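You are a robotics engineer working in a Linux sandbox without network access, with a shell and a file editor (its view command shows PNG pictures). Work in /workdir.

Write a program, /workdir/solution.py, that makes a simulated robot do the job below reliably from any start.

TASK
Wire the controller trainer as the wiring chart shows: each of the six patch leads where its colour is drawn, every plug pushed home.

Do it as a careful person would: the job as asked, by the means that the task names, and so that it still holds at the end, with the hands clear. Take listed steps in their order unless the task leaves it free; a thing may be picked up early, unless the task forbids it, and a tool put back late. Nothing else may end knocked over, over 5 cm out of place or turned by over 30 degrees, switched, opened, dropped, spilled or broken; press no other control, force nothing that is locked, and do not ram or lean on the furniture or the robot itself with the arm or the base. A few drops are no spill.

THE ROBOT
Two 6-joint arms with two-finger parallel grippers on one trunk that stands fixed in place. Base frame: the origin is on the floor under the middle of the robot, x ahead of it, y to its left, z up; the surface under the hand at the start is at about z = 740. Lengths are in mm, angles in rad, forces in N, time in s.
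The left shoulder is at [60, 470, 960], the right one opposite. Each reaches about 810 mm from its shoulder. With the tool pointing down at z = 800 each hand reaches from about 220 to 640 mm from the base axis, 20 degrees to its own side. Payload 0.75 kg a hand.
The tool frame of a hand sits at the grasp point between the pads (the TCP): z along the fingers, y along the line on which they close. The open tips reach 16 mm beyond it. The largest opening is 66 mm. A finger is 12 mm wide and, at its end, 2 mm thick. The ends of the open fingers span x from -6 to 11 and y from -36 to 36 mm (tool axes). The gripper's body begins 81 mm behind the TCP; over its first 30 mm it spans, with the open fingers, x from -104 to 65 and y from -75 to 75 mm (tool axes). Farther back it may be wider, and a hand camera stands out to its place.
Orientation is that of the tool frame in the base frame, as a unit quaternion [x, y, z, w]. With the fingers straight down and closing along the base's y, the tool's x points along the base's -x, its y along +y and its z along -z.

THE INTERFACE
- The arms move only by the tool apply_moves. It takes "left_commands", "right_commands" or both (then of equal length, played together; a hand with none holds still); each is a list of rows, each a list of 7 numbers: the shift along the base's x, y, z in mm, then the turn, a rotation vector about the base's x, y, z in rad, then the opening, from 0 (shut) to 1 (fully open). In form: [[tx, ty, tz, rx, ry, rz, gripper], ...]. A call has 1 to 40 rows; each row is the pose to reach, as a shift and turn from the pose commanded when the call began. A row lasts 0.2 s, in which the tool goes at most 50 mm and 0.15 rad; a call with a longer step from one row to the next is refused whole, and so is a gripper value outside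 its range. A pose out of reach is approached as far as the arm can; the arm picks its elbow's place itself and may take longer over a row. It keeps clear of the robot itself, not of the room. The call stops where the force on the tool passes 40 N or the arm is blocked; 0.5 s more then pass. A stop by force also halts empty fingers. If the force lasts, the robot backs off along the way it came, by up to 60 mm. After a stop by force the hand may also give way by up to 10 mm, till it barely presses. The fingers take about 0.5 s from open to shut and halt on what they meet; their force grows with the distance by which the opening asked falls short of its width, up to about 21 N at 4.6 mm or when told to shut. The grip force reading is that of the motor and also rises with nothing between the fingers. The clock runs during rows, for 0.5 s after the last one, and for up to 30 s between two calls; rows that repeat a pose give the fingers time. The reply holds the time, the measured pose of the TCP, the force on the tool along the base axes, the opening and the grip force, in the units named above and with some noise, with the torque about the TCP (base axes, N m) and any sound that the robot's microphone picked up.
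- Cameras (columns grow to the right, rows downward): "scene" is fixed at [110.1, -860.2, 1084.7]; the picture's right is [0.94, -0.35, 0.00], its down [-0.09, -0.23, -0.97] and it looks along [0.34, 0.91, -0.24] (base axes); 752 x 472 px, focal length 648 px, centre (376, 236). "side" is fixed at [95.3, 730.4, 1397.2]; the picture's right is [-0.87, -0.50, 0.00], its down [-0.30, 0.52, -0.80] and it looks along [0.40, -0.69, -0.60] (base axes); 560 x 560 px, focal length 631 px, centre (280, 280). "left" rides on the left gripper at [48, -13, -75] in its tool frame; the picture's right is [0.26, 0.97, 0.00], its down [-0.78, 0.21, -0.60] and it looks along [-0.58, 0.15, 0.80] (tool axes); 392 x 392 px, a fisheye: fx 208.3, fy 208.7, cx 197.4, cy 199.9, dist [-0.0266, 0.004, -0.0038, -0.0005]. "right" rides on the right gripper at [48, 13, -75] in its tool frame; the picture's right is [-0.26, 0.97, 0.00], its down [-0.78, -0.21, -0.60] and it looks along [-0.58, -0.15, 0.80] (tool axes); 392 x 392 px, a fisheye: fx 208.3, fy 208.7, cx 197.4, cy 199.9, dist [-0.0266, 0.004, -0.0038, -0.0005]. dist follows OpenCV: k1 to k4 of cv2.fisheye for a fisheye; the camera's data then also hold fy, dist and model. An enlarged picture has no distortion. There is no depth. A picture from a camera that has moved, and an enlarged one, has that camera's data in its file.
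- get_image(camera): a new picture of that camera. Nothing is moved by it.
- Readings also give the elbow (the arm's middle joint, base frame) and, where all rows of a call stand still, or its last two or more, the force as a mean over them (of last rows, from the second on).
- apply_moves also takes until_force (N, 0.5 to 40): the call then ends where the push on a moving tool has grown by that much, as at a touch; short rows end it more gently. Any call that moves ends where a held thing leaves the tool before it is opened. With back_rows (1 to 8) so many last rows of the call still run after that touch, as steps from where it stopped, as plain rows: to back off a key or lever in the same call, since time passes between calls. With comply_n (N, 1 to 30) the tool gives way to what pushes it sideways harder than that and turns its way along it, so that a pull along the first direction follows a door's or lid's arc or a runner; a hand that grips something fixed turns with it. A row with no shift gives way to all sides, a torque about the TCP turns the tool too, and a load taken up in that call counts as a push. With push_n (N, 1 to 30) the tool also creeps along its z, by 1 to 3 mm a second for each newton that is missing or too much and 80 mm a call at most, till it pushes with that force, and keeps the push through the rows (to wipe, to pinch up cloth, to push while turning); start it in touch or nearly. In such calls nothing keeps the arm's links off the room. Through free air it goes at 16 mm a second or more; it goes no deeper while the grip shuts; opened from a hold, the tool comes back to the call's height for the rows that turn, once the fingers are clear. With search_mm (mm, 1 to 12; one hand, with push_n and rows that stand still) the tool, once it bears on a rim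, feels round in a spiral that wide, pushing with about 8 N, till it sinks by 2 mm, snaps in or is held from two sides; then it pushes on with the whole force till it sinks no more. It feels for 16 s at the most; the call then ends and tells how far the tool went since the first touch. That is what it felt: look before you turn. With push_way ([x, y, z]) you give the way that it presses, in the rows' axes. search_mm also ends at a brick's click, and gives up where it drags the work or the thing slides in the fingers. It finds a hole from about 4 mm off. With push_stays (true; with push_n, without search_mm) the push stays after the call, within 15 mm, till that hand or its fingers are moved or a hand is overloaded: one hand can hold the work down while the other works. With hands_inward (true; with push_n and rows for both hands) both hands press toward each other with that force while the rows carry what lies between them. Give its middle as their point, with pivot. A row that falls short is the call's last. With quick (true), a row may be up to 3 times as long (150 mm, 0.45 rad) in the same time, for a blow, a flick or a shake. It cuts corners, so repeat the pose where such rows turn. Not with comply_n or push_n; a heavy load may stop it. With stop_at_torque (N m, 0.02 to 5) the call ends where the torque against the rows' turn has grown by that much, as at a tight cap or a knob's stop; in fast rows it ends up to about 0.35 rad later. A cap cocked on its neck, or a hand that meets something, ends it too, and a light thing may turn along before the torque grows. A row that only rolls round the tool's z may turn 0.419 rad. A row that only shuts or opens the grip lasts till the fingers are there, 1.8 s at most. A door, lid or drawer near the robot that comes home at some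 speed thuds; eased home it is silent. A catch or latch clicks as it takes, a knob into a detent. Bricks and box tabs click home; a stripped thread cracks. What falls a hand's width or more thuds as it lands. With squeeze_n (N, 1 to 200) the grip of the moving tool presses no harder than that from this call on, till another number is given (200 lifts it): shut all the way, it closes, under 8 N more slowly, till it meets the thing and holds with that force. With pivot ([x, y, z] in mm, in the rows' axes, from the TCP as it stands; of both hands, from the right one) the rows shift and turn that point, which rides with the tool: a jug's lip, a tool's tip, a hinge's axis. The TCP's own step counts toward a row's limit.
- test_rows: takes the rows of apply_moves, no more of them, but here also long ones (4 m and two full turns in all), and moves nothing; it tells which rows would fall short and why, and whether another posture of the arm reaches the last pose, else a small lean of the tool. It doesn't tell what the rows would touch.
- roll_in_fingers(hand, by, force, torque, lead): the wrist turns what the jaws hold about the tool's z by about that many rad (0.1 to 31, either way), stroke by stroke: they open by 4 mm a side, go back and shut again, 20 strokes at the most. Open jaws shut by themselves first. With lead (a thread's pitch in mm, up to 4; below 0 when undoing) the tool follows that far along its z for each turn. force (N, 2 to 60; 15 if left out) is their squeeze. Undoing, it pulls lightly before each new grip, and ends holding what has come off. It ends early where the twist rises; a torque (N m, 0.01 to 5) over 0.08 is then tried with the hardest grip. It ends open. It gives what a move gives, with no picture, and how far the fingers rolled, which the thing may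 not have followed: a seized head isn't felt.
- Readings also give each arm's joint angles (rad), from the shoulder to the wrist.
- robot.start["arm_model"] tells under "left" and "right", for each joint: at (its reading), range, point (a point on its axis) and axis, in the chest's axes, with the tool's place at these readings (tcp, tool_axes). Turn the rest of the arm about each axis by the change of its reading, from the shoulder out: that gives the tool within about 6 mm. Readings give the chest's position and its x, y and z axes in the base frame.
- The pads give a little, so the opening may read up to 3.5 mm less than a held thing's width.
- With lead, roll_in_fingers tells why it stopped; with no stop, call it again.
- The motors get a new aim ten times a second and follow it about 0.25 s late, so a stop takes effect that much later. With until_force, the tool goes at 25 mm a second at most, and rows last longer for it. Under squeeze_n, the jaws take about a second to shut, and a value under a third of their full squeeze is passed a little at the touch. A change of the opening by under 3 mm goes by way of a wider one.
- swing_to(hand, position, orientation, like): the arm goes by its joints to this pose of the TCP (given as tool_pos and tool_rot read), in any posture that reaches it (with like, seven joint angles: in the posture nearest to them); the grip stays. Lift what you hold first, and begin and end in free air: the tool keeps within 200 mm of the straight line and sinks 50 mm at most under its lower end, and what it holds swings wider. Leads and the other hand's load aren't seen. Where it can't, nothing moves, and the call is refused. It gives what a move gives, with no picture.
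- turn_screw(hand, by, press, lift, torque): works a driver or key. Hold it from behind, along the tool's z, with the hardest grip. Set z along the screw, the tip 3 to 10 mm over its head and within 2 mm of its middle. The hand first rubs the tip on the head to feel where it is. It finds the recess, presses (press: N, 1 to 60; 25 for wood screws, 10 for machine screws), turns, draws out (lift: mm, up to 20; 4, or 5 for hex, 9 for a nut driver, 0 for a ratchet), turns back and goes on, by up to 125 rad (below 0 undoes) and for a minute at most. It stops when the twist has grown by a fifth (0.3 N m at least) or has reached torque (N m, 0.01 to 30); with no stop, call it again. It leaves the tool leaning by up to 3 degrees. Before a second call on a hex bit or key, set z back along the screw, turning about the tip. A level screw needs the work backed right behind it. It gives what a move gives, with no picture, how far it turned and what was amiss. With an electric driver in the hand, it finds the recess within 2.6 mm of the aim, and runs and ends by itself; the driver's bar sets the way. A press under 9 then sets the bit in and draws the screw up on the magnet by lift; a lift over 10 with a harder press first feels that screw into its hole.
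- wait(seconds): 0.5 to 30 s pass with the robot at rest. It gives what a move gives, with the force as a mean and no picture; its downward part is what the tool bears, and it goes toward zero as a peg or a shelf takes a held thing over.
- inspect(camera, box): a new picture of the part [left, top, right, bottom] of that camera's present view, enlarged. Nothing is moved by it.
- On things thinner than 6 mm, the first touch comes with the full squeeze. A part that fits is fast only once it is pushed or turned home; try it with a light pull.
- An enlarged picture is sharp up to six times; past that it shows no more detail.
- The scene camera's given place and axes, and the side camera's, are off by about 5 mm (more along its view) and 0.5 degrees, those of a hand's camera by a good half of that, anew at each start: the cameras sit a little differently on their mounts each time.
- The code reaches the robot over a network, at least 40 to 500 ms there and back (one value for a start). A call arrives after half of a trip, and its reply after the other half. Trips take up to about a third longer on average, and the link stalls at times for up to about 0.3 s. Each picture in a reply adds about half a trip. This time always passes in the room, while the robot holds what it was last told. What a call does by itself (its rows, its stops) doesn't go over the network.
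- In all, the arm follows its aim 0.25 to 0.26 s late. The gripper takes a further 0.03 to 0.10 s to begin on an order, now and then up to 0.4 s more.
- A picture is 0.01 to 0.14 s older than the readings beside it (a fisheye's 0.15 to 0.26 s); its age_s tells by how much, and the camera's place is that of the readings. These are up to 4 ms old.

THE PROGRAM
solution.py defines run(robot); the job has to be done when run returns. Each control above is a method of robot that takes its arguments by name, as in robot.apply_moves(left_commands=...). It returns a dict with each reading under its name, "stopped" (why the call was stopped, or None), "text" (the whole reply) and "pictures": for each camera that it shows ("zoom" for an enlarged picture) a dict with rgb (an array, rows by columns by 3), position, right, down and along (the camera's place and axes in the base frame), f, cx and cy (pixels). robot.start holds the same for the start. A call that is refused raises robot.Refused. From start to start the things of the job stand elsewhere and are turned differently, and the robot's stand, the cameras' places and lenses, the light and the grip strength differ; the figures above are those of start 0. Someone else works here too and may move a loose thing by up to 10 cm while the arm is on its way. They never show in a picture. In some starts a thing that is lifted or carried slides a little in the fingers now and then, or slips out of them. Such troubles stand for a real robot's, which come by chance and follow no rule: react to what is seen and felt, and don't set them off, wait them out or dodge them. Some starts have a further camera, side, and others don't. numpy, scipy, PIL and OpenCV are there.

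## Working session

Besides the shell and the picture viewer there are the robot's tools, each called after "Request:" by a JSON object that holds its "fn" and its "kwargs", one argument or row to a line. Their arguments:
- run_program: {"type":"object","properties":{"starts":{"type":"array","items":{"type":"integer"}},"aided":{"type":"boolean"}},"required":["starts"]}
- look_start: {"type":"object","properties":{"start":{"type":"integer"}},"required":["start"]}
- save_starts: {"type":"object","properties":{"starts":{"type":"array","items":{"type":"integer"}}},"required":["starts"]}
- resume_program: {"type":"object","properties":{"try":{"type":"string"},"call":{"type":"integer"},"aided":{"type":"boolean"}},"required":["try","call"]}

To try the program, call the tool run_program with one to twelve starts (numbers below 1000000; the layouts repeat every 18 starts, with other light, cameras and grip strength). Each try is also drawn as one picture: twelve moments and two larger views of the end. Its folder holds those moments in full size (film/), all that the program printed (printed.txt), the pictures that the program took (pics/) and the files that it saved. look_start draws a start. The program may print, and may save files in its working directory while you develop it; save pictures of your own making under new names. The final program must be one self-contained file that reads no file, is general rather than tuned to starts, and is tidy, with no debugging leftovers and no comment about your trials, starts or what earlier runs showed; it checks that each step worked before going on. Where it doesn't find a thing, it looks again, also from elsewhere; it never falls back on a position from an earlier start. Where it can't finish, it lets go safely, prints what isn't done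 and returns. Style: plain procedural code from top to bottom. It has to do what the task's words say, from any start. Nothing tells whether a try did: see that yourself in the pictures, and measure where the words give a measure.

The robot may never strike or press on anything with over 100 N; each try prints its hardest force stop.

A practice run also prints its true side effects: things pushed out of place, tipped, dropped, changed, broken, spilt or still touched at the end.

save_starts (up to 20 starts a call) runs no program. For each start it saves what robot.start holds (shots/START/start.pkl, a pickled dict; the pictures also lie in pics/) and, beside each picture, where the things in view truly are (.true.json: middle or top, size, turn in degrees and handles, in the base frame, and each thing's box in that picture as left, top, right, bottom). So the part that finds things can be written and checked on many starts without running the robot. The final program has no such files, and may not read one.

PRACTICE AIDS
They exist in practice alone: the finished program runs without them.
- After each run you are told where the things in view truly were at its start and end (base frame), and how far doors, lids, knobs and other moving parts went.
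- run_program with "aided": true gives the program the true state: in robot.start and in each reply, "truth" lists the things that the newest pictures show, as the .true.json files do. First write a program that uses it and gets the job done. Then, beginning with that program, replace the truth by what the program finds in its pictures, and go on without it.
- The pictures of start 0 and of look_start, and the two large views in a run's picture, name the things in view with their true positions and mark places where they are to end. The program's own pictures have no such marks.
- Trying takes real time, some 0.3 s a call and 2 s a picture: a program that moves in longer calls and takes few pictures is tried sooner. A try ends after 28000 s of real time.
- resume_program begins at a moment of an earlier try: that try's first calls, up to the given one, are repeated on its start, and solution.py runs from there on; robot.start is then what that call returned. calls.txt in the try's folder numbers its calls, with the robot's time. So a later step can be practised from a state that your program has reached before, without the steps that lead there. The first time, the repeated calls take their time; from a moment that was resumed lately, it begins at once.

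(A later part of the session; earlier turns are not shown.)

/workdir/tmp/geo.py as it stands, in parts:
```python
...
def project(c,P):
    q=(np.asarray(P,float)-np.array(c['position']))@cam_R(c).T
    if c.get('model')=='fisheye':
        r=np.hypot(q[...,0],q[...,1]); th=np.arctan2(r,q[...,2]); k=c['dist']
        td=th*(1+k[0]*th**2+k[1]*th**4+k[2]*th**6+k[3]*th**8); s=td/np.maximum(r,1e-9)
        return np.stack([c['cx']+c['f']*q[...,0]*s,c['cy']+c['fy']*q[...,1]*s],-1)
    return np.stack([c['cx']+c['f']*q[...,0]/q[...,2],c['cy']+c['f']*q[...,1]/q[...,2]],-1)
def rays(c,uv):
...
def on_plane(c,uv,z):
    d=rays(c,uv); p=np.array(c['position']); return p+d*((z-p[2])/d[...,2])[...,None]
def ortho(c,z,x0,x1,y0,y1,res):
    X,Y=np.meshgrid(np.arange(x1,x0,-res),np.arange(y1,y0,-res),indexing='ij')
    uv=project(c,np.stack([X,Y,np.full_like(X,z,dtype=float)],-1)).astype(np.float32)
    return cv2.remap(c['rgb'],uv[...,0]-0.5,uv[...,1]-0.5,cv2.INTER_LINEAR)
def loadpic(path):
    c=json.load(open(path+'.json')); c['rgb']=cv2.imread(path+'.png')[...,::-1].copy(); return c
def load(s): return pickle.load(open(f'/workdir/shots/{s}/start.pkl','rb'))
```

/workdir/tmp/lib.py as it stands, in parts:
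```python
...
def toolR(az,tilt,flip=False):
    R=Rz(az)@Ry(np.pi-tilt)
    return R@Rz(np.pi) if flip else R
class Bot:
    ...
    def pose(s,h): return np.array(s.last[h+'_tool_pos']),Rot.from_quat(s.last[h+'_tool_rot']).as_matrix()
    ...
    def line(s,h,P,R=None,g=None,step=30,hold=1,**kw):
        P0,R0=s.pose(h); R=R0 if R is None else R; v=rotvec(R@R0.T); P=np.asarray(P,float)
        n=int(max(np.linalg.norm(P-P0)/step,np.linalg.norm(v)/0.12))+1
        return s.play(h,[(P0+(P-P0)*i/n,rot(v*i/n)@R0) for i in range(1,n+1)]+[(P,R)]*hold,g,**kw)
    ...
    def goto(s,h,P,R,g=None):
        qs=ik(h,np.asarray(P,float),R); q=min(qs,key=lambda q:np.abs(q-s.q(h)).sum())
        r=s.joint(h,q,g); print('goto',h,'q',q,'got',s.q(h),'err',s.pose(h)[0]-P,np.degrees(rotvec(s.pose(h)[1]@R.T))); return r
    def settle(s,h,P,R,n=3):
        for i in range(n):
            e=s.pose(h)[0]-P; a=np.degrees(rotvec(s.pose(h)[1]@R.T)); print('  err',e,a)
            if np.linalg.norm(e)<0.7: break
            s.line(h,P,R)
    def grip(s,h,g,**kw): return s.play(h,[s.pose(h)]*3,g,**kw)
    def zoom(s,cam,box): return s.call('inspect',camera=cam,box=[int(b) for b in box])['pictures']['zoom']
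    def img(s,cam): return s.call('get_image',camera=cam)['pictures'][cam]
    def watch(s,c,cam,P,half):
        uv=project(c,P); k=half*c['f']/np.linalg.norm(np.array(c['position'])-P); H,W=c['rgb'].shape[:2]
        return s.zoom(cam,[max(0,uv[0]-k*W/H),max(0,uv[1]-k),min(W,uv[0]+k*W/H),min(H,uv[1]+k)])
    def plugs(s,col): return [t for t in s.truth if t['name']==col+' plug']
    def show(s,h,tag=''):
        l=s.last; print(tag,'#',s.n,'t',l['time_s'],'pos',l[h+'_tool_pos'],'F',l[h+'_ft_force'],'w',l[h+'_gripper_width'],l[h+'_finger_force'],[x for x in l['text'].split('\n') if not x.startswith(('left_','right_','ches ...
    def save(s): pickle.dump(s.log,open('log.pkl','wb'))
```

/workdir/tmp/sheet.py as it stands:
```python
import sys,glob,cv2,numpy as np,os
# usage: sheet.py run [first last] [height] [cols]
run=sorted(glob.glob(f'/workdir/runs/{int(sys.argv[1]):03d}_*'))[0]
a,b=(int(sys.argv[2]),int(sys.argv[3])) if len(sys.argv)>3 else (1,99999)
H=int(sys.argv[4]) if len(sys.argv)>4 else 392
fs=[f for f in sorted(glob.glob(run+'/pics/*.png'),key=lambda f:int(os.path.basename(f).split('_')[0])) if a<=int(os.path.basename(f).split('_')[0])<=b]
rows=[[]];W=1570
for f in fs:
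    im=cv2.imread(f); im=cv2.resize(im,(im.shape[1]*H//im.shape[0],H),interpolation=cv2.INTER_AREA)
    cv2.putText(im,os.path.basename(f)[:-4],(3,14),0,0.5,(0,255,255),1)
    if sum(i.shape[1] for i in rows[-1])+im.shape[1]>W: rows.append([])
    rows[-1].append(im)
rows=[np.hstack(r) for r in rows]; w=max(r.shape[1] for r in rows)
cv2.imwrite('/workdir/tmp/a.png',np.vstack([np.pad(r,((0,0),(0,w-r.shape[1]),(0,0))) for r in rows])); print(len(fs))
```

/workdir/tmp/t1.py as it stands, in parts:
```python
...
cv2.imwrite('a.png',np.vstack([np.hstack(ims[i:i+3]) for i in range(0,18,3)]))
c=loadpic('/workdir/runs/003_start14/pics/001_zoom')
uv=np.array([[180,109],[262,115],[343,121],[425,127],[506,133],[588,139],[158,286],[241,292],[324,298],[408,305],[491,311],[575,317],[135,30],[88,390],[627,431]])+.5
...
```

View /workdir/tmp/a.png

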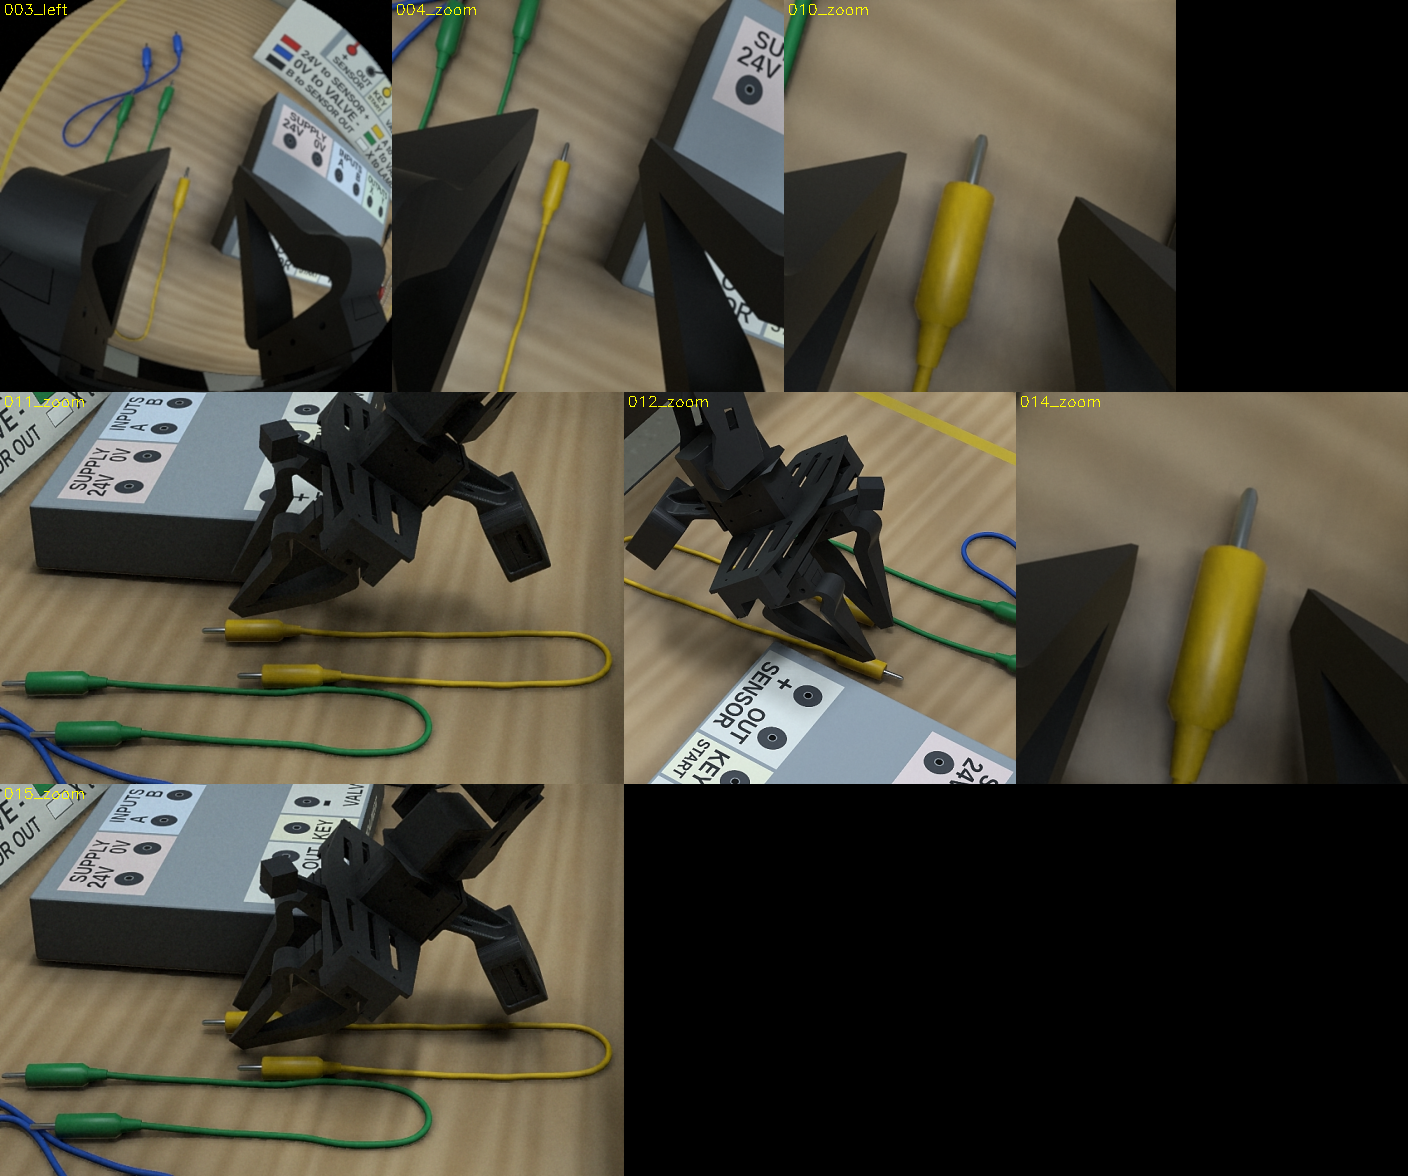

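```bash
cd /workdir/tmp; cat > t2.py <<'E'
from geo import *
from scipy.optimize import least_squares
from scipy import ndimage as ni
def sockets(x,y,a,z,sp=42,rw=92):
    L=np.array([[r*rw/2,(2.5-k)*sp] for r in (1,-1) for k in range(6)])
    c,s=np.cos(a),np.sin(a); return np.c_[L@np.array([[c,s],[-s,c]])+[x,y],np.full(12,z)]
def find(c,z=785):
    res=2; im=ortho(c,z,200,750,-400,400,res).astype(np.float32).max(-1); im=np.log(im+8)
    R=np.clip(cv2.GaussianBlur(im,(0,0),6)-cv2.GaussianBlur(im,(0,0),2.5),-.3,.3)
    best=(-9,)
    for a in np.radians(np.arange(-20,21,2)):
        K=np.zeros((121,141),np.float32)
        for p in sockets(0,0,a,0): K[60-int(round(p[0]/res)),70-int(round(p[1]/res))]=1
        S=cv2.filter2D(R,-1,K,borderType=cv2.BORDER_CONSTANT); i,j=np.unravel_index(S.argmax(),S.shape)
        best=max(best,(S.max()/12,750-i*res,400-j*res,a))
    return best
if __name__=='__main__':
  import pickle; out={}
  for s in range(18):
    d=load(s); o=[]
    for k in ('scene','side','left','right'):
        c=d['pictures'][k]; b=find(c); o.append(b)
    print(s,' | '.join(f'{b[0]:.2f} {b[1]} {b[2]} {np.degrees(b[3]):.0f}' for b in o))
    # height: where scene and side agree
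    A=[]
    for k,b in zip(('scene','side'),o):
        c=d['pictures'][k]; v=np.array([b[1],b[2],785.])-c['position']; A.append((c['position'],v/np.linalg.norm(v)))
    M=sum(np.eye(3)-np.outer(v,v) for p,v in A); P=np.linalg.solve(M,sum((np.eye(3)-np.outer(v,v))@p for p,v in A)); print('    ',P.round())
    out[s]=(P,o[1][3])
  pickle.dump(out,open('trainers.pkl','wb'))
E
python3 t2.py
```

```text
0 0.30 482 24 4 | 0.30 478 18 6 | 0.24 486 30 4 | 0.19 470 10 12
     [479.  18. 786.]
1 0.30 412 36 0 | 0.30 408 28 0 | 0.24 424 24 -2 | 0.28 420 8 2
     [409.  25. 789.]
2 0.30 480 -48 2 | 0.30 480 -62 2 | 0.20 470 -26 -2 | 0.26 476 -50 0
     [481. -59. 780.]
3 0.30 462 40 -2 | 0.30 464 76 -2 | 0.20 454 32 -4 | 0.20 404 -18 -4
     [461.  76. 799.]
4 0.30 384 82 4 | 0.30 402 46 4 | 0.30 398 82 4 | 0.22 378 96 4
     [389.  58. 784.]
5 0.30 492 -122 -10 | 0.30 462 -134 -12 | 0.22 460 -126 -12 | 0.27 460 -120 -6
     [ 474. -139.  786.]
6 0.30 392 44 4 | 0.30 410 -6 6 | 0.26 406 36 8 | 0.30 384 30 14
     [405.   4. 767.]
7 0.30 478 34 8 | 0.30 464 74 8 | 0.23 456 78 2 | 0.20 462 60 2
     [464.  81. 804.]
8 0.30 456 -86 0 | 0.30 472 -66 0 | 0.17 410 -22 4 | 0.23 436 -88 4
     [466. -71. 780.]
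9 0.29 402 2 -4 | 0.30 394 28 -4 | 0.27 418 18 -4 | 0.23 408 14 -8
     [400.  31. 779.]
10 0.30 436 28 0 | 0.30 454 26 2 | 0.26 450 26 0 | 0.20 464 14 6
     [446.  20. 785.]
11 0.30 510 -88 0 | 0.30 504 -94 -2 | 0.21 442 -156 -2 | 0.24 510 -122 -2
     [504. -97. 790.]
12 0.30 504 -142 -2 | 0.30 488 -132 -2 | 0.15 434 -110 -6 | 0.29 494 -130 -4
     [ 489. -133.  789.]
13 0.30 480 8 6 | 0.30 490 8 6 | 0.14 634 266 18 | 0.20 442 2 6
     [486.  10. 785.]
14 0.30 430 -90 0 | 0.30 446 -84 0 | 0.22 450 -94 -2 | 0.22 446 -68 0
     [438. -91. 793.]
15 0.30 418 20 -6 | 0.30 408 -12 -8 | 0.23 432 24 -12 | 0.17 422 88 -18
     [420.   5. 772.]
16 0.30 404 38 0 | 0.30 410 50 0 | 0.23 406 26 -2 | 0.22 396 28 -2
     [406.  44. 788.]
17 0.30 480 50 6 | 0.30 472 24 4 | 0.25 446 8 6 | 0.19 432 30 4
     [470.  29. 793.]
```

```bash
cd /workdir/tmp; sed -i 's/R=np.clip(cv2.GaussianBlur(im,(0,0),6)-cv2.GaussianBlur(im,(0,0),2.5),-.3,.3)/R=np.tanh(cv2.GaussianBlur(im,(0,0),6)-cv2.GaussianBlur(im,(0,0),2.5))/' t2.py; python3 t2.py
cd /workdir; cat > solution.py <<'E'
import sys; sys.path.insert(0,'/workdir/tmp')
from lib import *
from t2 import sockets
def run(robot):
    b=Bot(robot); h='left'; C=load(2)['pictures']
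    b.g[h]=0.5
    b.grip(h,0); b.show(h,'closed')
    P,R=b.pose(h)
    b.zoom(h,[130,100,270,240])
    b.line(h,P+[0,0,110],R); b.show(h,'lifted')
    b.zoom(h,[130,100,270,240]); b.watch(C['scene'],'scene',P+[-40,0,60],150)
    S=sockets(480,-56,np.radians(1),785)
    s=S[2]; az=np.radians(-50); tilt=np.radians(50)
    R=toolR(az,tilt); G=np.array([-2,0,12.])
    P=s+[0,0,30+60]-R@G
    b.goto(h,P,R); b.show(h)
    b.img(h); b.watch(C['scene'],'scene',s+[-40,60,40],200); b.watch(C['side'],'side',s+[-40,60,40],220)
    P=s+[0,0,30+12]-R@G
    b.line(h,P,R); b.settle(h,P,R)
    b.img(h); b.zoom(h,[130,70,270,210]); b.watch(C['scene'],'scene',s+[0,0,30],80); b.watch(C['side'],'side',s+[0,0,30],80)
    print(b.plugs('yellow'))
    b.save()
E
```

```text
0 0.43 480 24 4 | 0.46 476 14 6 | 0.27 486 28 4 | 0.22 470 10 10
     [476.  16. 787.]
1 0.39 410 36 0 | 0.45 406 24 0 | 0.30 424 28 -2 | 0.35 420 6 2
     [406.  21. 789.]
2 0.42 478 -48 2 | 0.44 474 -22 2 | 0.23 470 -26 -2 | 0.32 476 -50 0
     [475. -28. 794.]
3 0.46 458 40 -2 | 0.44 460 32 -2 | 0.24 454 32 -4 | 0.22 408 26 -4
     [459.  30. 780.]
4 0.35 388 42 4 | 0.48 396 84 4 | 0.38 396 84 4 | 0.25 376 96 4
     [398.  90. 773.]
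5 0.36 490 -122 -12 | 0.40 462 -134 -12 | 0.28 460 -128 -12 | 0.36 458 -122 -6
     [ 473. -139.  786.]
6 0.37 392 44 4 | 0.44 402 32 6 | 0.31 406 34 8 | 0.35 386 32 14
     [398.  34. 780.]
7 0.43 476 34 8 | 0.46 462 72 8 | 0.29 458 78 4 | 0.25 464 58 2
     [463.  79. 803.]
8 0.37 456 -86 0 | 0.47 466 -66 0 | 0.19 412 -60 2 | 0.27 438 -126 4
     [463. -71. 780.]
9 0.34 400 -38 -4 | 0.46 392 24 -4 | 0.34 416 16 -4 | 0.27 410 12 -8
     [403.  41. 763.]
10 0.48 432 28 0 | 0.46 450 28 2 | 0.34 448 24 -2 | 0.22 464 16 6
     [442.  21. 786.]
11 0.50 506 -88 0 | 0.48 502 -98 -2 | 0.26 442 -158 -2 | 0.29 510 -122 -2
     [501. -98. 789.]
12 0.43 502 -144 -2 | 0.51 484 -134 -2 | 0.17 436 -112 -6 | 0.38 492 -130 -4
     [ 486. -134.  789.]
13 0.41 478 8 6 | 0.46 488 4 6 | 0.14 700 352 18 | 0.25 442 -4 8
     [483.   8. 787.]
14 0.34 432 -90 0 | 0.46 444 -86 0 | 0.26 450 -96 0 | 0.24 446 -68 0
     [438. -91. 791.]
15 0.48 416 16 -8 | 0.39 410 -14 -8 | 0.28 432 24 -10 | 0.18 422 88 -18
     [419.   1. 773.]
16 0.42 402 36 0 | 0.41 408 50 0 | 0.29 408 30 0 | 0.29 400 30 -2
     [404.  44. 789.]
17 0.41 478 50 6 | 0.48 468 24 6 | 0.30 446 8 4 | 0.24 434 38 2
     [467.  29. 793.]
```

Request:
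{"fn": "resume_program", "kwargs": {
  "try": "004_start2",
  "call": 11,
  "aided": true
}}

```text
start 2: the program ran to its end; ended at 29 s after 15 calls; force stops 0; side effects: patch yellow b is still touched; patch yellow b does not stay where it was left; picture: runs/005_start2/film.png
truly, at the start (base frame, mm): red patch lead middle [294.0, -388.0, 742.0]; red plug middle [363.0, -311.0, 746.0], turned -54.0 degrees; red plug middle [407.0, -332.0, 746.0], turned -54.0 degrees; blue patch lead middle [490.0, 286.0, 742.0]; blue plug middle [566.0, 285.0, 746.0], turned -58.0 degrees; blue plug middle [609.0, 261.0, 746.0], turned -58.0 degrees; black patch lead middle [415.0, -220.0, 742.0]; black plug middle [518.0, -214.0, 746.0], turned -99.0 degrees; black plug middle [535.0, -260.0, 746.0], turned -99.0 degrees; yellow patch lead middle [296.0, 166.0, 742.0]; yellow plug middle [392.0, 204.0, 746.0], turned -81.0 degrees; yellow plug middle [423.0, 165.0, 746.0], turned -81.0 degrees; green patch lead middle [389.0, 233.0, 742.0]; green plug middle [485.0, 267.0, 746.0], turned -80.0 degrees; green plug middle [517.0, 229.0, 746.0], turned -80.0 degrees; white patch lead middle [386.0, -370.0, 747.0]
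truly, at the end (base frame, mm): red patch lead middle [294.0, -388.0, 742.0]; red plug middle [363.0, -311.0, 746.0], turned -54.0 degrees; red plug middle [407.0, -332.0, 746.0], turned -54.0 degrees; blue patch lead middle [490.0, 286.0, 742.0]; blue plug middle [566.0, 285.0, 746.0], turned -58.0 degrees; blue plug middle [609.0, 261.0, 746.0], turned -58.0 degrees; black patch lead middle [415.0, -220.0, 742.0]; black plug middle [518.0, -214.0, 746.0], turned -99.0 degrees; black plug middle [535.0, -260.0, 746.0], turned -99.0 degrees; yellow patch lead middle [424.0, -1.0, 805.0]; yellow plug middle [381.0, 148.0, 746.0], turned -2.0 degrees; yellow plug middle [525.0, -32.0, 828.0], turned 42.0 degrees; green patch lead middle [389.0, 233.0, 742.0]; green plug middle [485.0, 267.0, 746.0], turned -80.0 degrees; green plug middle [516.0, 229.0, 746.0], turned -81.0 degrees; white patch lead middle [386.0, -370.0, 747.0]
closed # 1 t 17.2 pos [417.1, 165.6, 755.1] F [-0.7, 1.9, 0.6] w 10.9 24.5 []
lifted # 3 t 19.2 pos [416.5, 166.6, 850.9] F [-0.1, 0.7, -3.2] w 10.9 25.1 []
goto left q [ 0.81  0.76  1.24  0.18  0.27 -0.21] got [ 0.83  0.76  1.17 -0.01  0.38 -0.01] err [-0.99 -2.53 10.22] [2.57 1.47 2.11]
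 # 6 t 24.4 pos [517.9, -28.7, 891.4] F [-3.2, 4.6, 1.5] w 10.9 24.7 []
  err [ 2.51 -3.33  6.62] [-0.61 -0.13  0.14]
  err [ 0.41 -0.23  0.52] [-0.18  0.07  0.02]
[{'name': 'yellow plug', 'centre': [381.0, 148.0, 746.0], 'size': [12.0, 12.0, 57.0], 'yaw': -2.0, 'tilt': 89, 'foot_top_z': [737.0, 755.0]}, {'name': 'yellow plug', 'centre': [525.0, -32.0, 828.0], 'size': [12.0, 12.0, 57.0], 'yaw': 42.0, 'tilt': 2, 'foot_top_z': [799.0, 856.0]}]
```

```bash
cd /workdir; python3 tmp/sheet.py 5
```

```text
10
```

View /workdir/tmp/a.png

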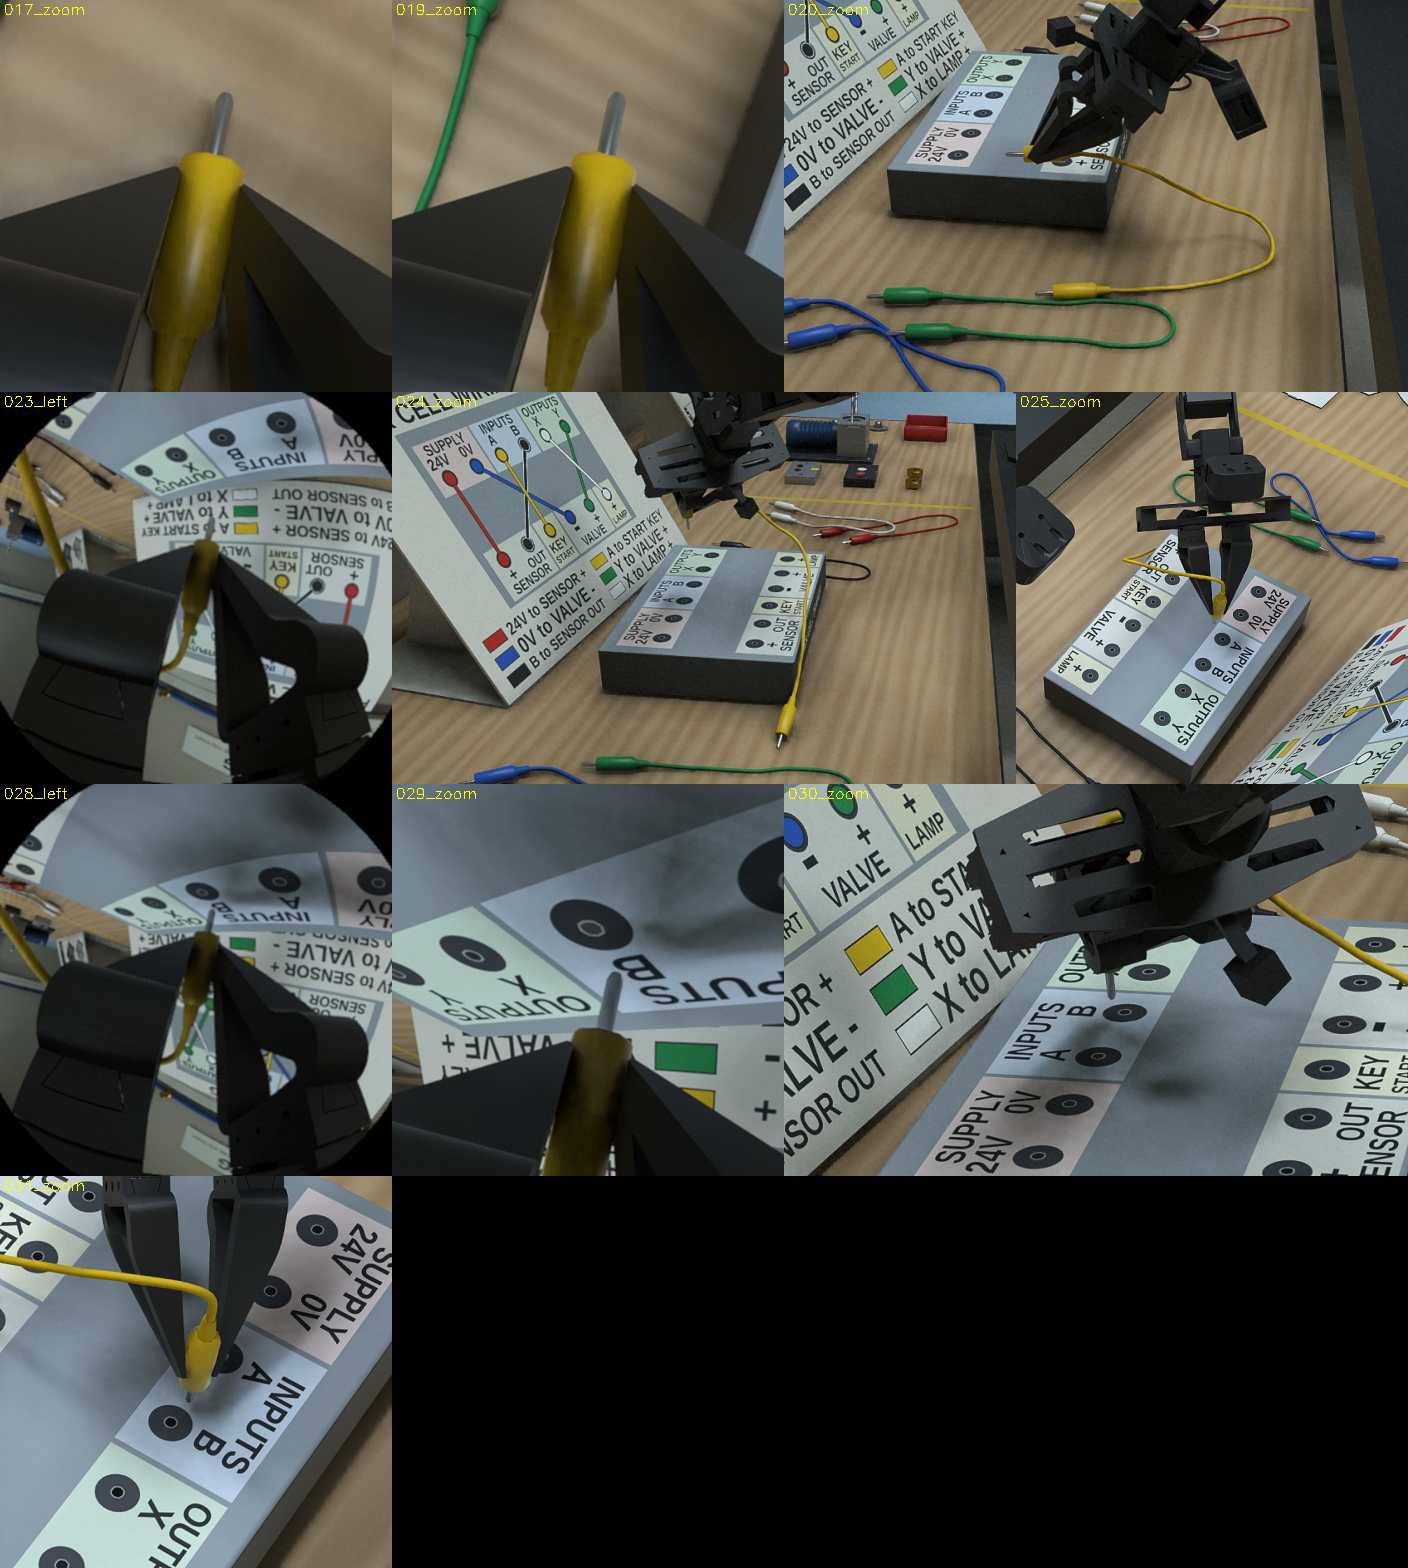

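```bash
cd /workdir/tmp; cat > fitp.py <<'E'
from geo import *
from scipy.spatial.transform import Rotation as Rot
from scipy.optimize import least_squares
from scipy import ndimage as ni
SOCK=np.array([[r*46,(2.5-k)*42,0] for r in (1,-1) for k in range(6)],float)
def rot(v): return Rot.from_rotvec(v).as_matrix()
def sample(im,uv): return ni.map_coordinates(im,[uv[...,1]-.5,uv[...,0]-.5],order=1,cval=np.nan)
def ring_edges(c,P,R,reach,rad=9):
    g=np.log(cv2.GaussianBlur(c['rgb'].astype(np.float32).mean(-1),(0,0),0.8)+5)
    a=np.arange(32)*np.pi/16; d=np.c_[np.cos(a),np.sin(a),0*a]
    L=(SOCK[:,None]+rad*d).reshape(-1,3); D=np.tile(d,(12,1))
    t=np.linspace(-reach,reach,41)
    W=P+(L[:,None]+t[None,:,None]*D[:,None])@R.T
    front=((W[:,20]-c['position'])@np.array(c['along']))>10
    uv=project(c,W); v=sample(g,uv); dv=np.nan_to_num(v[:,2:]-v[:,:-2]); 
    k=np.clip(dv.argmax(1),1,37); i=np.arange(len(k)); y0,y1,y2=dv[i,k-1],dv[i,k],dv[i,k+1]
    off=np.clip(0.5*(y0-y2)/np.minimum(y0-2*y1+y2,-1e-9),-1,1)
    e=uv[i,k+1]+off[:,None]*(uv[i,k+2]-uv[i,k])/2
    ok=front&np.isfinite(v).all(1)&(v[:,-1]-v.min(1)>0.5)
    return np.repeat(SOCK,32,0)[ok],e[ok]
def fit(cs,P,R,reaches=(6,4,2,1.5),fitrad=False):
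    rad=9
    for reach in reaches:
        obs=[(c,)+ring_edges(c,P,R,reach,rad) for c in cs]
        def res(x):
            Rn=rot(x[3:6]/100)@R; Pn=P+x[:3]; out=[]
            for c,S,e in obs:
                o=(np.array(c['position'])-Pn)@Rn; d=rays(c,e)@Rn
                hit=o+d*(-o[2]/d[:,2])[:,None]; out.append(np.linalg.norm(hit-S,axis=1)-rad-(x[6] if fitrad else 0))
            return np.concatenate(out+[x*0.01])
        s=least_squares(res,np.zeros(7),loss='cauchy',f_scale=reach/8); P=P+s.x[:3]; R=rot(s.x[3:6]/100)@R
        if fitrad: rad+=s.x[6]
    r=s.fun[:-7]; return P,R,(np.abs(r)<0.3).sum(),np.median(np.abs(r)),rad
def draw(c,P,R,k=2):
    im=cv2.resize(c['rgb'][...,::-1].copy(),None,fx=k,fy=k); a=np.arange(32)*np.pi/16; d=np.c_[np.cos(a),np.sin(a),0*a]
    for uv in project(c,P+(SOCK[:,None]+9*d).reshape(-1,3)@R.T):
        if abs(uv).max()<5000: cv2.circle(im,(int(uv[0]*k),int(uv[1]*k)),1,(0,0,255),-1)
    return im
if __name__=='__main__':
    np.set_printoptions(precision=2,suppress=True)
    c=loadpic('/workdir/runs/003_start14/pics/001_zoom')
    P,R,n,m,rad=fit([c],np.array([431,-90,785.]),np.eye(3),fitrad=True); print(P,np.degrees(Rot.from_matrix(R).as_rotvec()),n,m,rad)
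    ims=[]
    from t2 import find
    for f in ('023_left','028_left','029_zoom','030_zoom','031_zoom'):
        c=loadpic('/workdir/runs/005_start2/pics/'+f)
        best=None
        for dx in (-12,-6,0,6,12):
          for dy in (-12,-6,0,6,12):
            try: r=fit([c],np.array([478+dx,-50+dy,785.]),rot([0,0,0.02]),fitrad=False)
            except Exception: continue
            if best is None or r[2]>best[2]: best=r
        P,R,n,m,rad=best; print(f,P,np.degrees(Rot.from_matrix(R).as_rotvec()),n,m,rad,'A',P+R@SOCK[2]); ims.append(cv2.resize(draw(c,P,R),(500,500)))
    cv2.imwrite('a.png',np.hstack(ims[:3]))
E
python3 fitp.py
```

```text
[432.14 -89.84 788.49] [0.31 0.63 0.54] 383 0.050271360157153194 8.982635654506897
023_left [476.26 -54.63 788.5 ] [ 1.67 -0.33 -0.51] 65 0.4740721680782034 9 A [522.45 -34.05 789.37]
028_left [474.88 -56.56 787.79] [ 1.7  -0.76 -0.58] 72 0.34914803978470843 9 A [521.08 -36.04 789.03]
029_zoom [475.05 -56.91 788.06] [ 1.46 -0.86 -0.48] 79 0.10334468637238992 9 A [521.21 -36.32 789.28]
030_zoom [472.95 -28.06 794.46] [-0.47 -0.23  1.59] 275 0.16187653530512414 9 A [518.35  -5.79 794.47]
031_zoom [474.94 -62.85 783.56] [-0.12 -0.08  1.65] 168 0.044373206266238086 9 A [520.32 -40.54 783.58]
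numpy/_core/fromnumeric.py:3860: RuntimeWarning: Mean of empty slice.
  return _methods._mean(a, axis=axis, dtype=dtype,
numpy/_core/_methods.py:144: RuntimeWarning: invalid value encountered in scalar divide
  ret = ret.dtype.type(ret / rcount)
```

View /workdir/tmp/a.png

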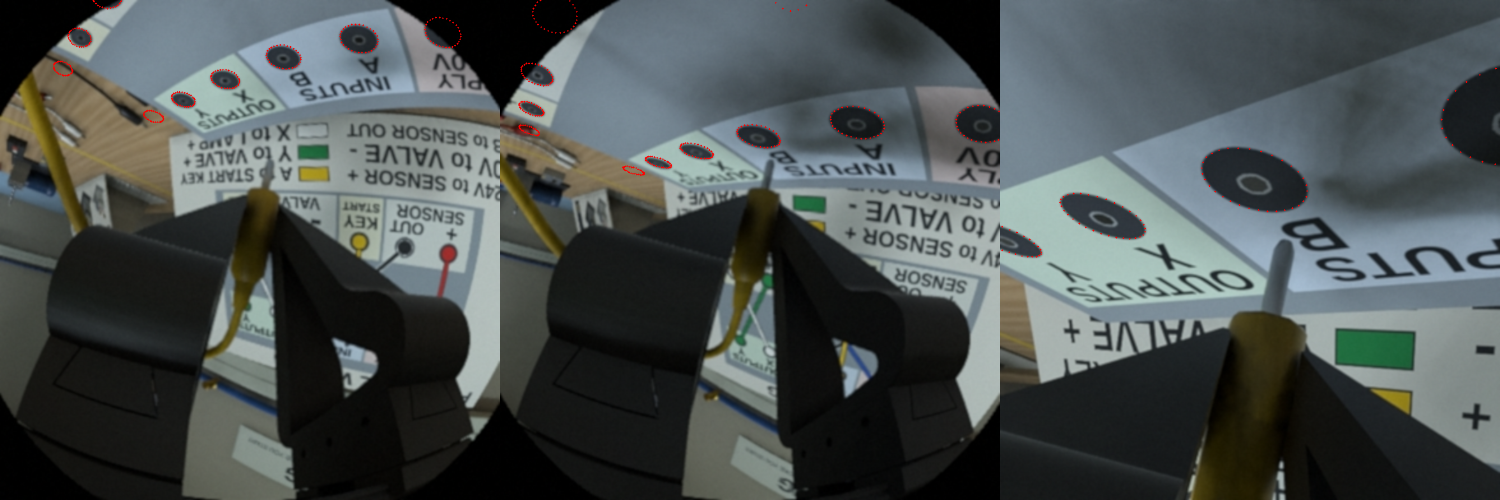

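```bash
cd /workdir/tmp; cat > t3.py <<'E'
from geo import *
c=loadpic('/workdir/runs/003_start14/pics/003_zoom')
tip=on_plane(c,np.array([344.,908-472]),746); back=on_plane(c,np.array([236.,718-472]),746)
u=(back-tip); print(np.linalg.norm(u)); u/=np.linalg.norm(u); v=np.cross([0,0,1],u)
S,T=np.meshgrid(np.arange(-5,70,.05),np.arange(-10,10,.05))
uv=project(c,tip+S[...,None]*u+T[...,None]*v).astype(np.float32)
im=cv2.remap(c['rgb'][...,::-1].copy(),uv[...,0]-.5,uv[...,1]-.5,cv2.INTER_CUBIC); im=cv2.convertScaleAbs(im,alpha=1.6)
for s in range(0,70,5): cv2.line(im,((s+5)*20,0),((s+5)*20,40),(0,0,255)); cv2.putText(im,str(s),((s+5)*20,55),0,.5,(0,0,255))
for t in (-6,-2,0,2,6): cv2.line(im,(0,(t+10)*20),(60,(t+10)*20),(0,0,255))
c=loadpic('/workdir/runs/004_start2/pics/011_zoom')
tip=on_plane(c,np.array([237.,676-392])*472/392,746); back=on_plane(c,np.array([343.,675-392])*472/392,746)
u=(back-tip); print(np.linalg.norm(u)); u/=np.linalg.norm(u); v=np.cross(tip-c['position'],u); v/=np.linalg.norm(v)
uv=project(c,tip+S[...,None]*u+T[...,None]*v).astype(np.float32)
im2=cv2.remap(c['rgb'][...,::-1].copy(),uv[...,0]-.5,uv[...,1]-.5,cv2.INTER_CUBIC)
c=loadpic('/workdir/runs/004_start2/pics/014_zoom'); im3=cv2.resize(np.rot90(c['rgb'][:,130:290,::-1]),None,fx=3.5,fy=3.5,interpolation=cv2.INTER_CUBIC)
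im3=np.pad(im3,((0,0),(0,1500-im3.shape[1]),(0,0)))
cv2.imwrite('a.png',np.vstack([im,im2,im3]))
E
python3 t3.py
```

```text
56.471379546038904
58.194212713811375
```

View /workdir/tmp/a.png

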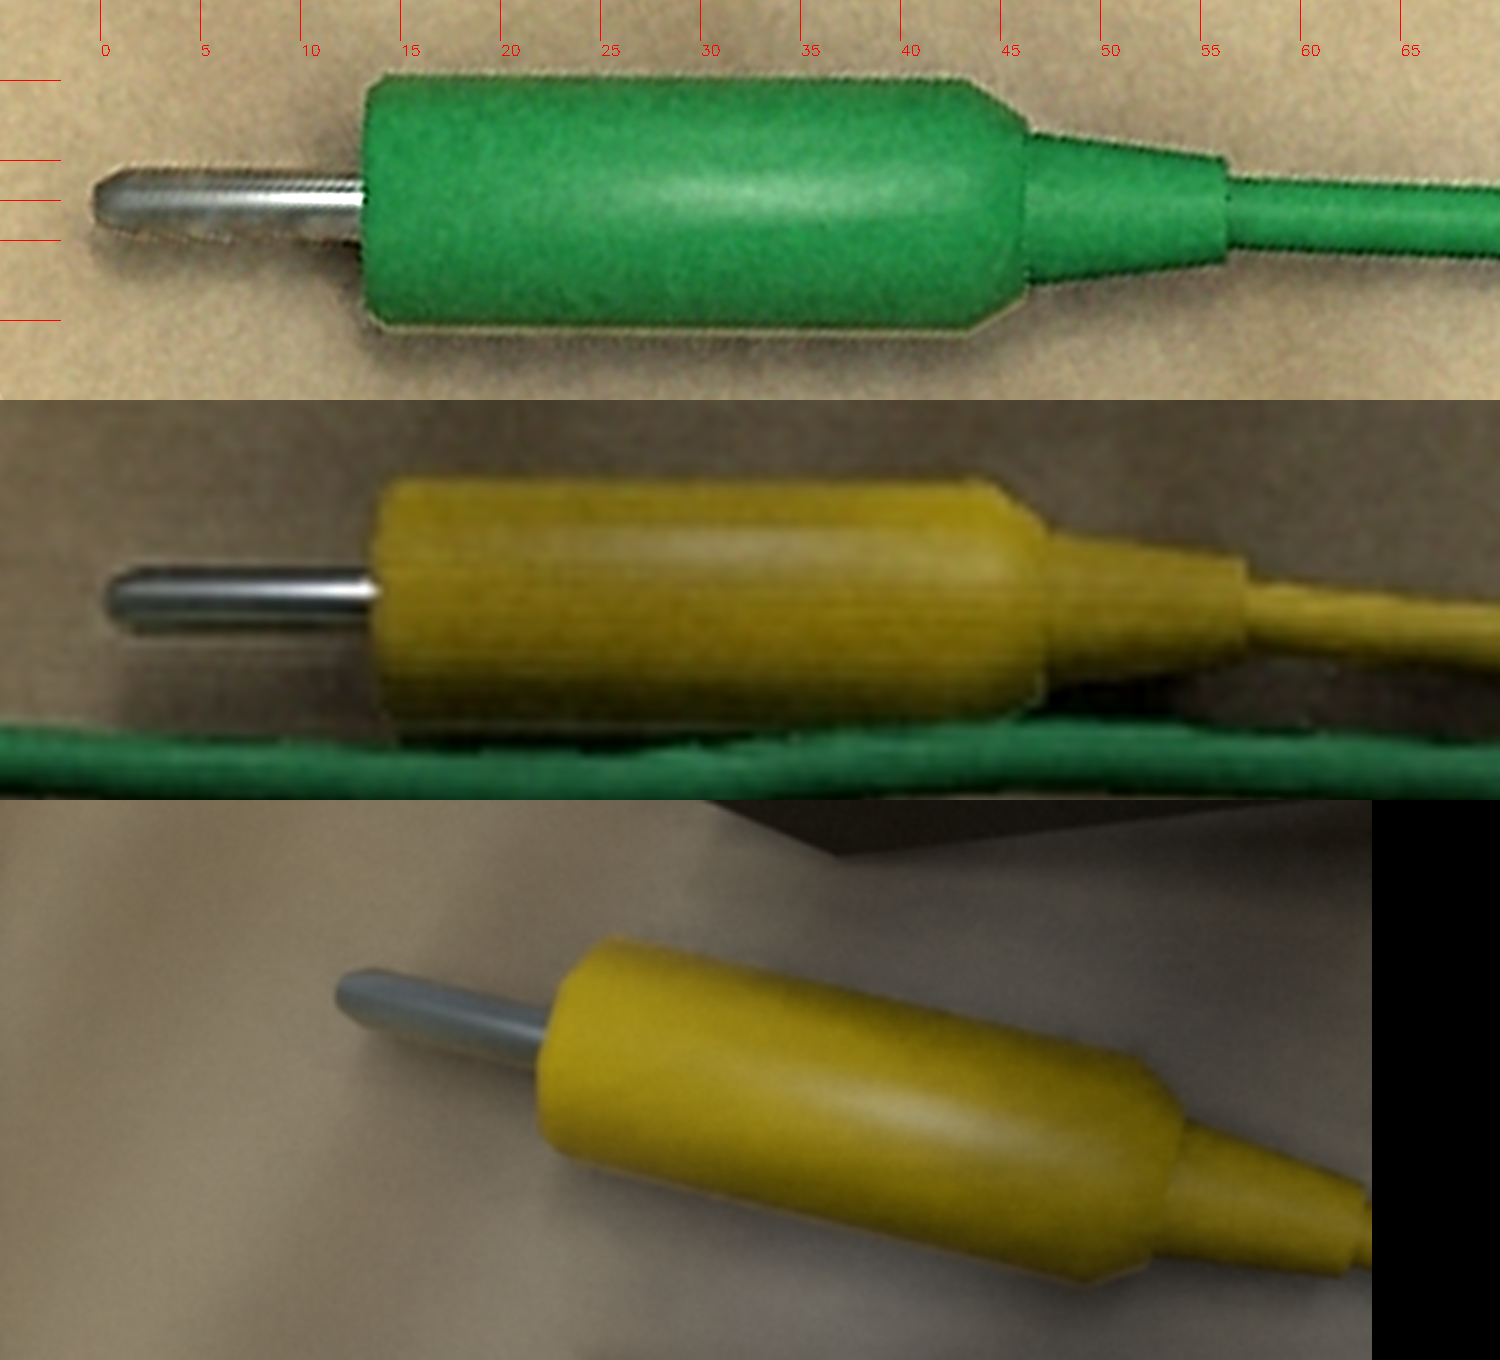

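```bash
cd /workdir/tmp; cat > fitplug.py <<'E'
from geo import *
from fitp import sample, rot
from scipy.spatial.transform import Rotation as Rot
from scipy.optimize import least_squares
PROF=np.array([(0,.8),(2,1.9),(13.99,1.9),(14,5.2),(15,6.1),(44,6.1),(47,3.8),(57,2.6)])
def outline(T,u,C,smax=57,dr=0):
    """points on the outline and outward directions; u points from tip to cable"""
    v=C-(T+20*u); a=v@u; v=v-a*u; v/=np.linalg.norm(v); w=np.cross(u,v)
    s=np.r_[np.arange(3,12,1.),np.arange(16,44,1.),44.8,45.5,46.2,np.arange(49,56.5,1.)]; s=s[s<smax]
    r=np.interp(s,*PROF.T); r=r+dr*(r>6); slope=np.interp(s+.1,*PROF.T)-np.interp(s-.1,*PROF.T)
    P=[T+s[:,None]*u+k*r[:,None]*w for k in (1,-1)]; N=[k*w-5*slope[:,None]*u for k in (1,-1)]
    f=np.radians(np.r_[-60:61:8.]); P.append(T+14*u+5.2*(np.sin(f)[:,None]*w+np.cos(f)[:,None]*v)); N.append(np.tile(-u,(len(f),1)))
    P.append(T+np.array([-.4,0,.4])[:,None]*w); N.append(np.tile(-u,(3,1)))
    return np.vstack(P),np.vstack(N)
def fitplug(c,T,u,reaches=(4,2,1,0.7),smax=57,wp=0.01,wa=0.01,freer=False):
    g=np.log(cv2.GaussianBlur(c['rgb'].astype(np.float32),(0,0),0.8)+10); C=np.array(c['position']); dr=0
    for reach in reaches:
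        P,N=outline(T,u,C,smax,dr); t=np.linspace(-reach,reach,int(reach*12)+3)
        uv=project(c,P[:,None]+t[None,:,None]*N[:,None]/np.linalg.norm(N,axis=1)[:,None,None])
        v=np.stack([sample(g[...,k],uv) for k in range(3)],-1)
        dv=np.nan_to_num(np.linalg.norm(v[:,2:]-v[:,:-2],axis=-1)); 
        k=np.clip((dv*np.exp(-.5*(t[1:-1]/reach)**2)).argmax(1),1,dv.shape[1]-2); i=np.arange(len(k)); y0,y1,y2=dv[i,k-1],dv[i,k],dv[i,k+1]
        off=np.clip(0.5*(y0-y2)/np.minimum(y0-2*y1+y2,-1e-9),-1,1)
        e=uv[i,k+1]+off[:,None]*(uv[i,k+2]-uv[i,k])/2
        n=(uv[:,-1]-uv[:,0])/(2*reach); n/=(n**2).sum(1)[:,None]; wt=np.clip(y1/0.1,0,1)
        e1=np.cross(u,C-T); e1/=np.linalg.norm(e1); e2=np.cross(u,e1)
        def pose(x): un=u+(x[3]*e1+x[4]*e2)/30; un/=np.linalg.norm(un); return T+20*u+x[:3]-20*un,un
        def res(x):
            Tn,un=pose(x); return np.r_[wt*((project(c,outline(Tn,un,C,smax,dr+x[5]*freer)[0])-e)*n).sum(1),x[:3]*wp,x[3:]*wa]
        s=least_squares(res,np.zeros(6),loss='cauchy',f_scale=reach/6); T,u=pose(s.x); dr+=s.x[5]*freer
    r=s.fun[:-6]; return T,u,((np.abs(r)<0.2)&(wt>.5)).mean(),np.median(np.abs(r)),dr
def drawplug(c,T,u,k=2):
    im=cv2.resize(c['rgb'][...,::-1].copy(),None,fx=k,fy=k)
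    for uv in project(c,outline(T,u,np.array(c['position']))[0]): cv2.circle(im,(int(uv[0]*k),int(uv[1]*k)),1,(0,0,255),-1)
    return im
if __name__=='__main__':
    import pickle
    np.set_printoptions(precision=2,suppress=True); ims=[]
    for run,idxs in (('004_start2',None),('005_start2',None)):
        log=pickle.load(open(f'/workdir/runs/{run}/log.pkl','rb')); last=None
        for name,kw,r in log:
            if 'left_tool_pos' in r: last=r
            if name=='inspect' and kw['camera']=='left' and kw['box'][0]==130:
                c=r['pictures']['zoom']; P=np.array(last['left_tool_pos']); R=Rot.from_quat(last['left_tool_rot']).as_matrix()
                if run[:3]=='004': u=-np.array([np.cos(.157),np.sin(.157),0]); T=np.array([423,165,746.])-28.5*u
                else: u=-R@[np.sin(.873),0,np.cos(.873)]; T=P+R@[-2,0,12]-28.5*u
                best=max((fitplug(c,T+[dx,dy,0],u,freer=run[:3]=='004') for dx in (-4,0,4) for dy in (-4,0,4)),key=lambda b:b[2])
                T,u=best[:2]; print(run,T,u,best[2:],'tool',R.T@(T-P),R.T@u,np.degrees(np.arctan2(-(R.T@u)[0],-(R.T@u)[2])), 'cam',R.T@(c['position']-P)); ims.append(cv2.resize(drawplug(c,T,u),(500,500)))
    while len(ims)%3: ims.append(ims[0]*0)
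    cv2.imwrite('a.png',np.vstack([np.hstack(ims[i:i+3]) for i in range(0,len(ims),3)]))
E
python3 fitplug.py
```

```text
004_start2 [451.27 166.48 748.09] [-0.99 -0.11 -0.02] (np.float64(0.7913043478260869), np.float64(0.03858810893686061), np.float64(-0.08186264066581438)) tool [ 5.02  2.19 47.36] [-0.78 -0.04 -0.63] 50.975005957988266 cam [ 47.84 -12.23 -73.92]
004_start2 [450.77 165.88 748.85] [-0.99 -0.11 -0.  ] (np.float64(0.7913043478260869), np.float64(0.038209108415017345), np.float64(-0.04142217769812956)) tool [21.2   4.34 26.64] [-0.76 -0.04 -0.64] 49.907105159726804 cam [ 47.55 -12.39 -73.89]
005_start2 [449.74 167.31 745.24] [-0.98 -0.1   0.18] (np.float64(0.6260869565217392), np.float64(0.1276524918911337), np.float64(0.0)) tool [18.51  3.45 28.48] [-0.64 -0.05 -0.77] 39.67189226181919 cam [ 47.78 -12.51 -74.18]
005_start2 [450.1  169.43 843.93] [-0.99 -0.16 -0.02] (np.float64(0.6956521739130435), np.float64(0.06292721022305386), np.float64(0.0)) tool [21.7   2.82 26.59] [-0.79 -0.01 -0.62] 51.96711281046404 cam [ 47.83 -12.19 -74.  ]
005_start2 [522.57 -27.47 799.32] [ 0.06 -0.07  1.  ] (np.float64(0.5652173913043478), np.float64(0.055124792440319474), np.float64(0.0)) tool [24.5   1.91 24.29] [-0.82 -0.   -0.57] 55.192484185777786 cam [ 48.91 -12.67 -73.87]
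```

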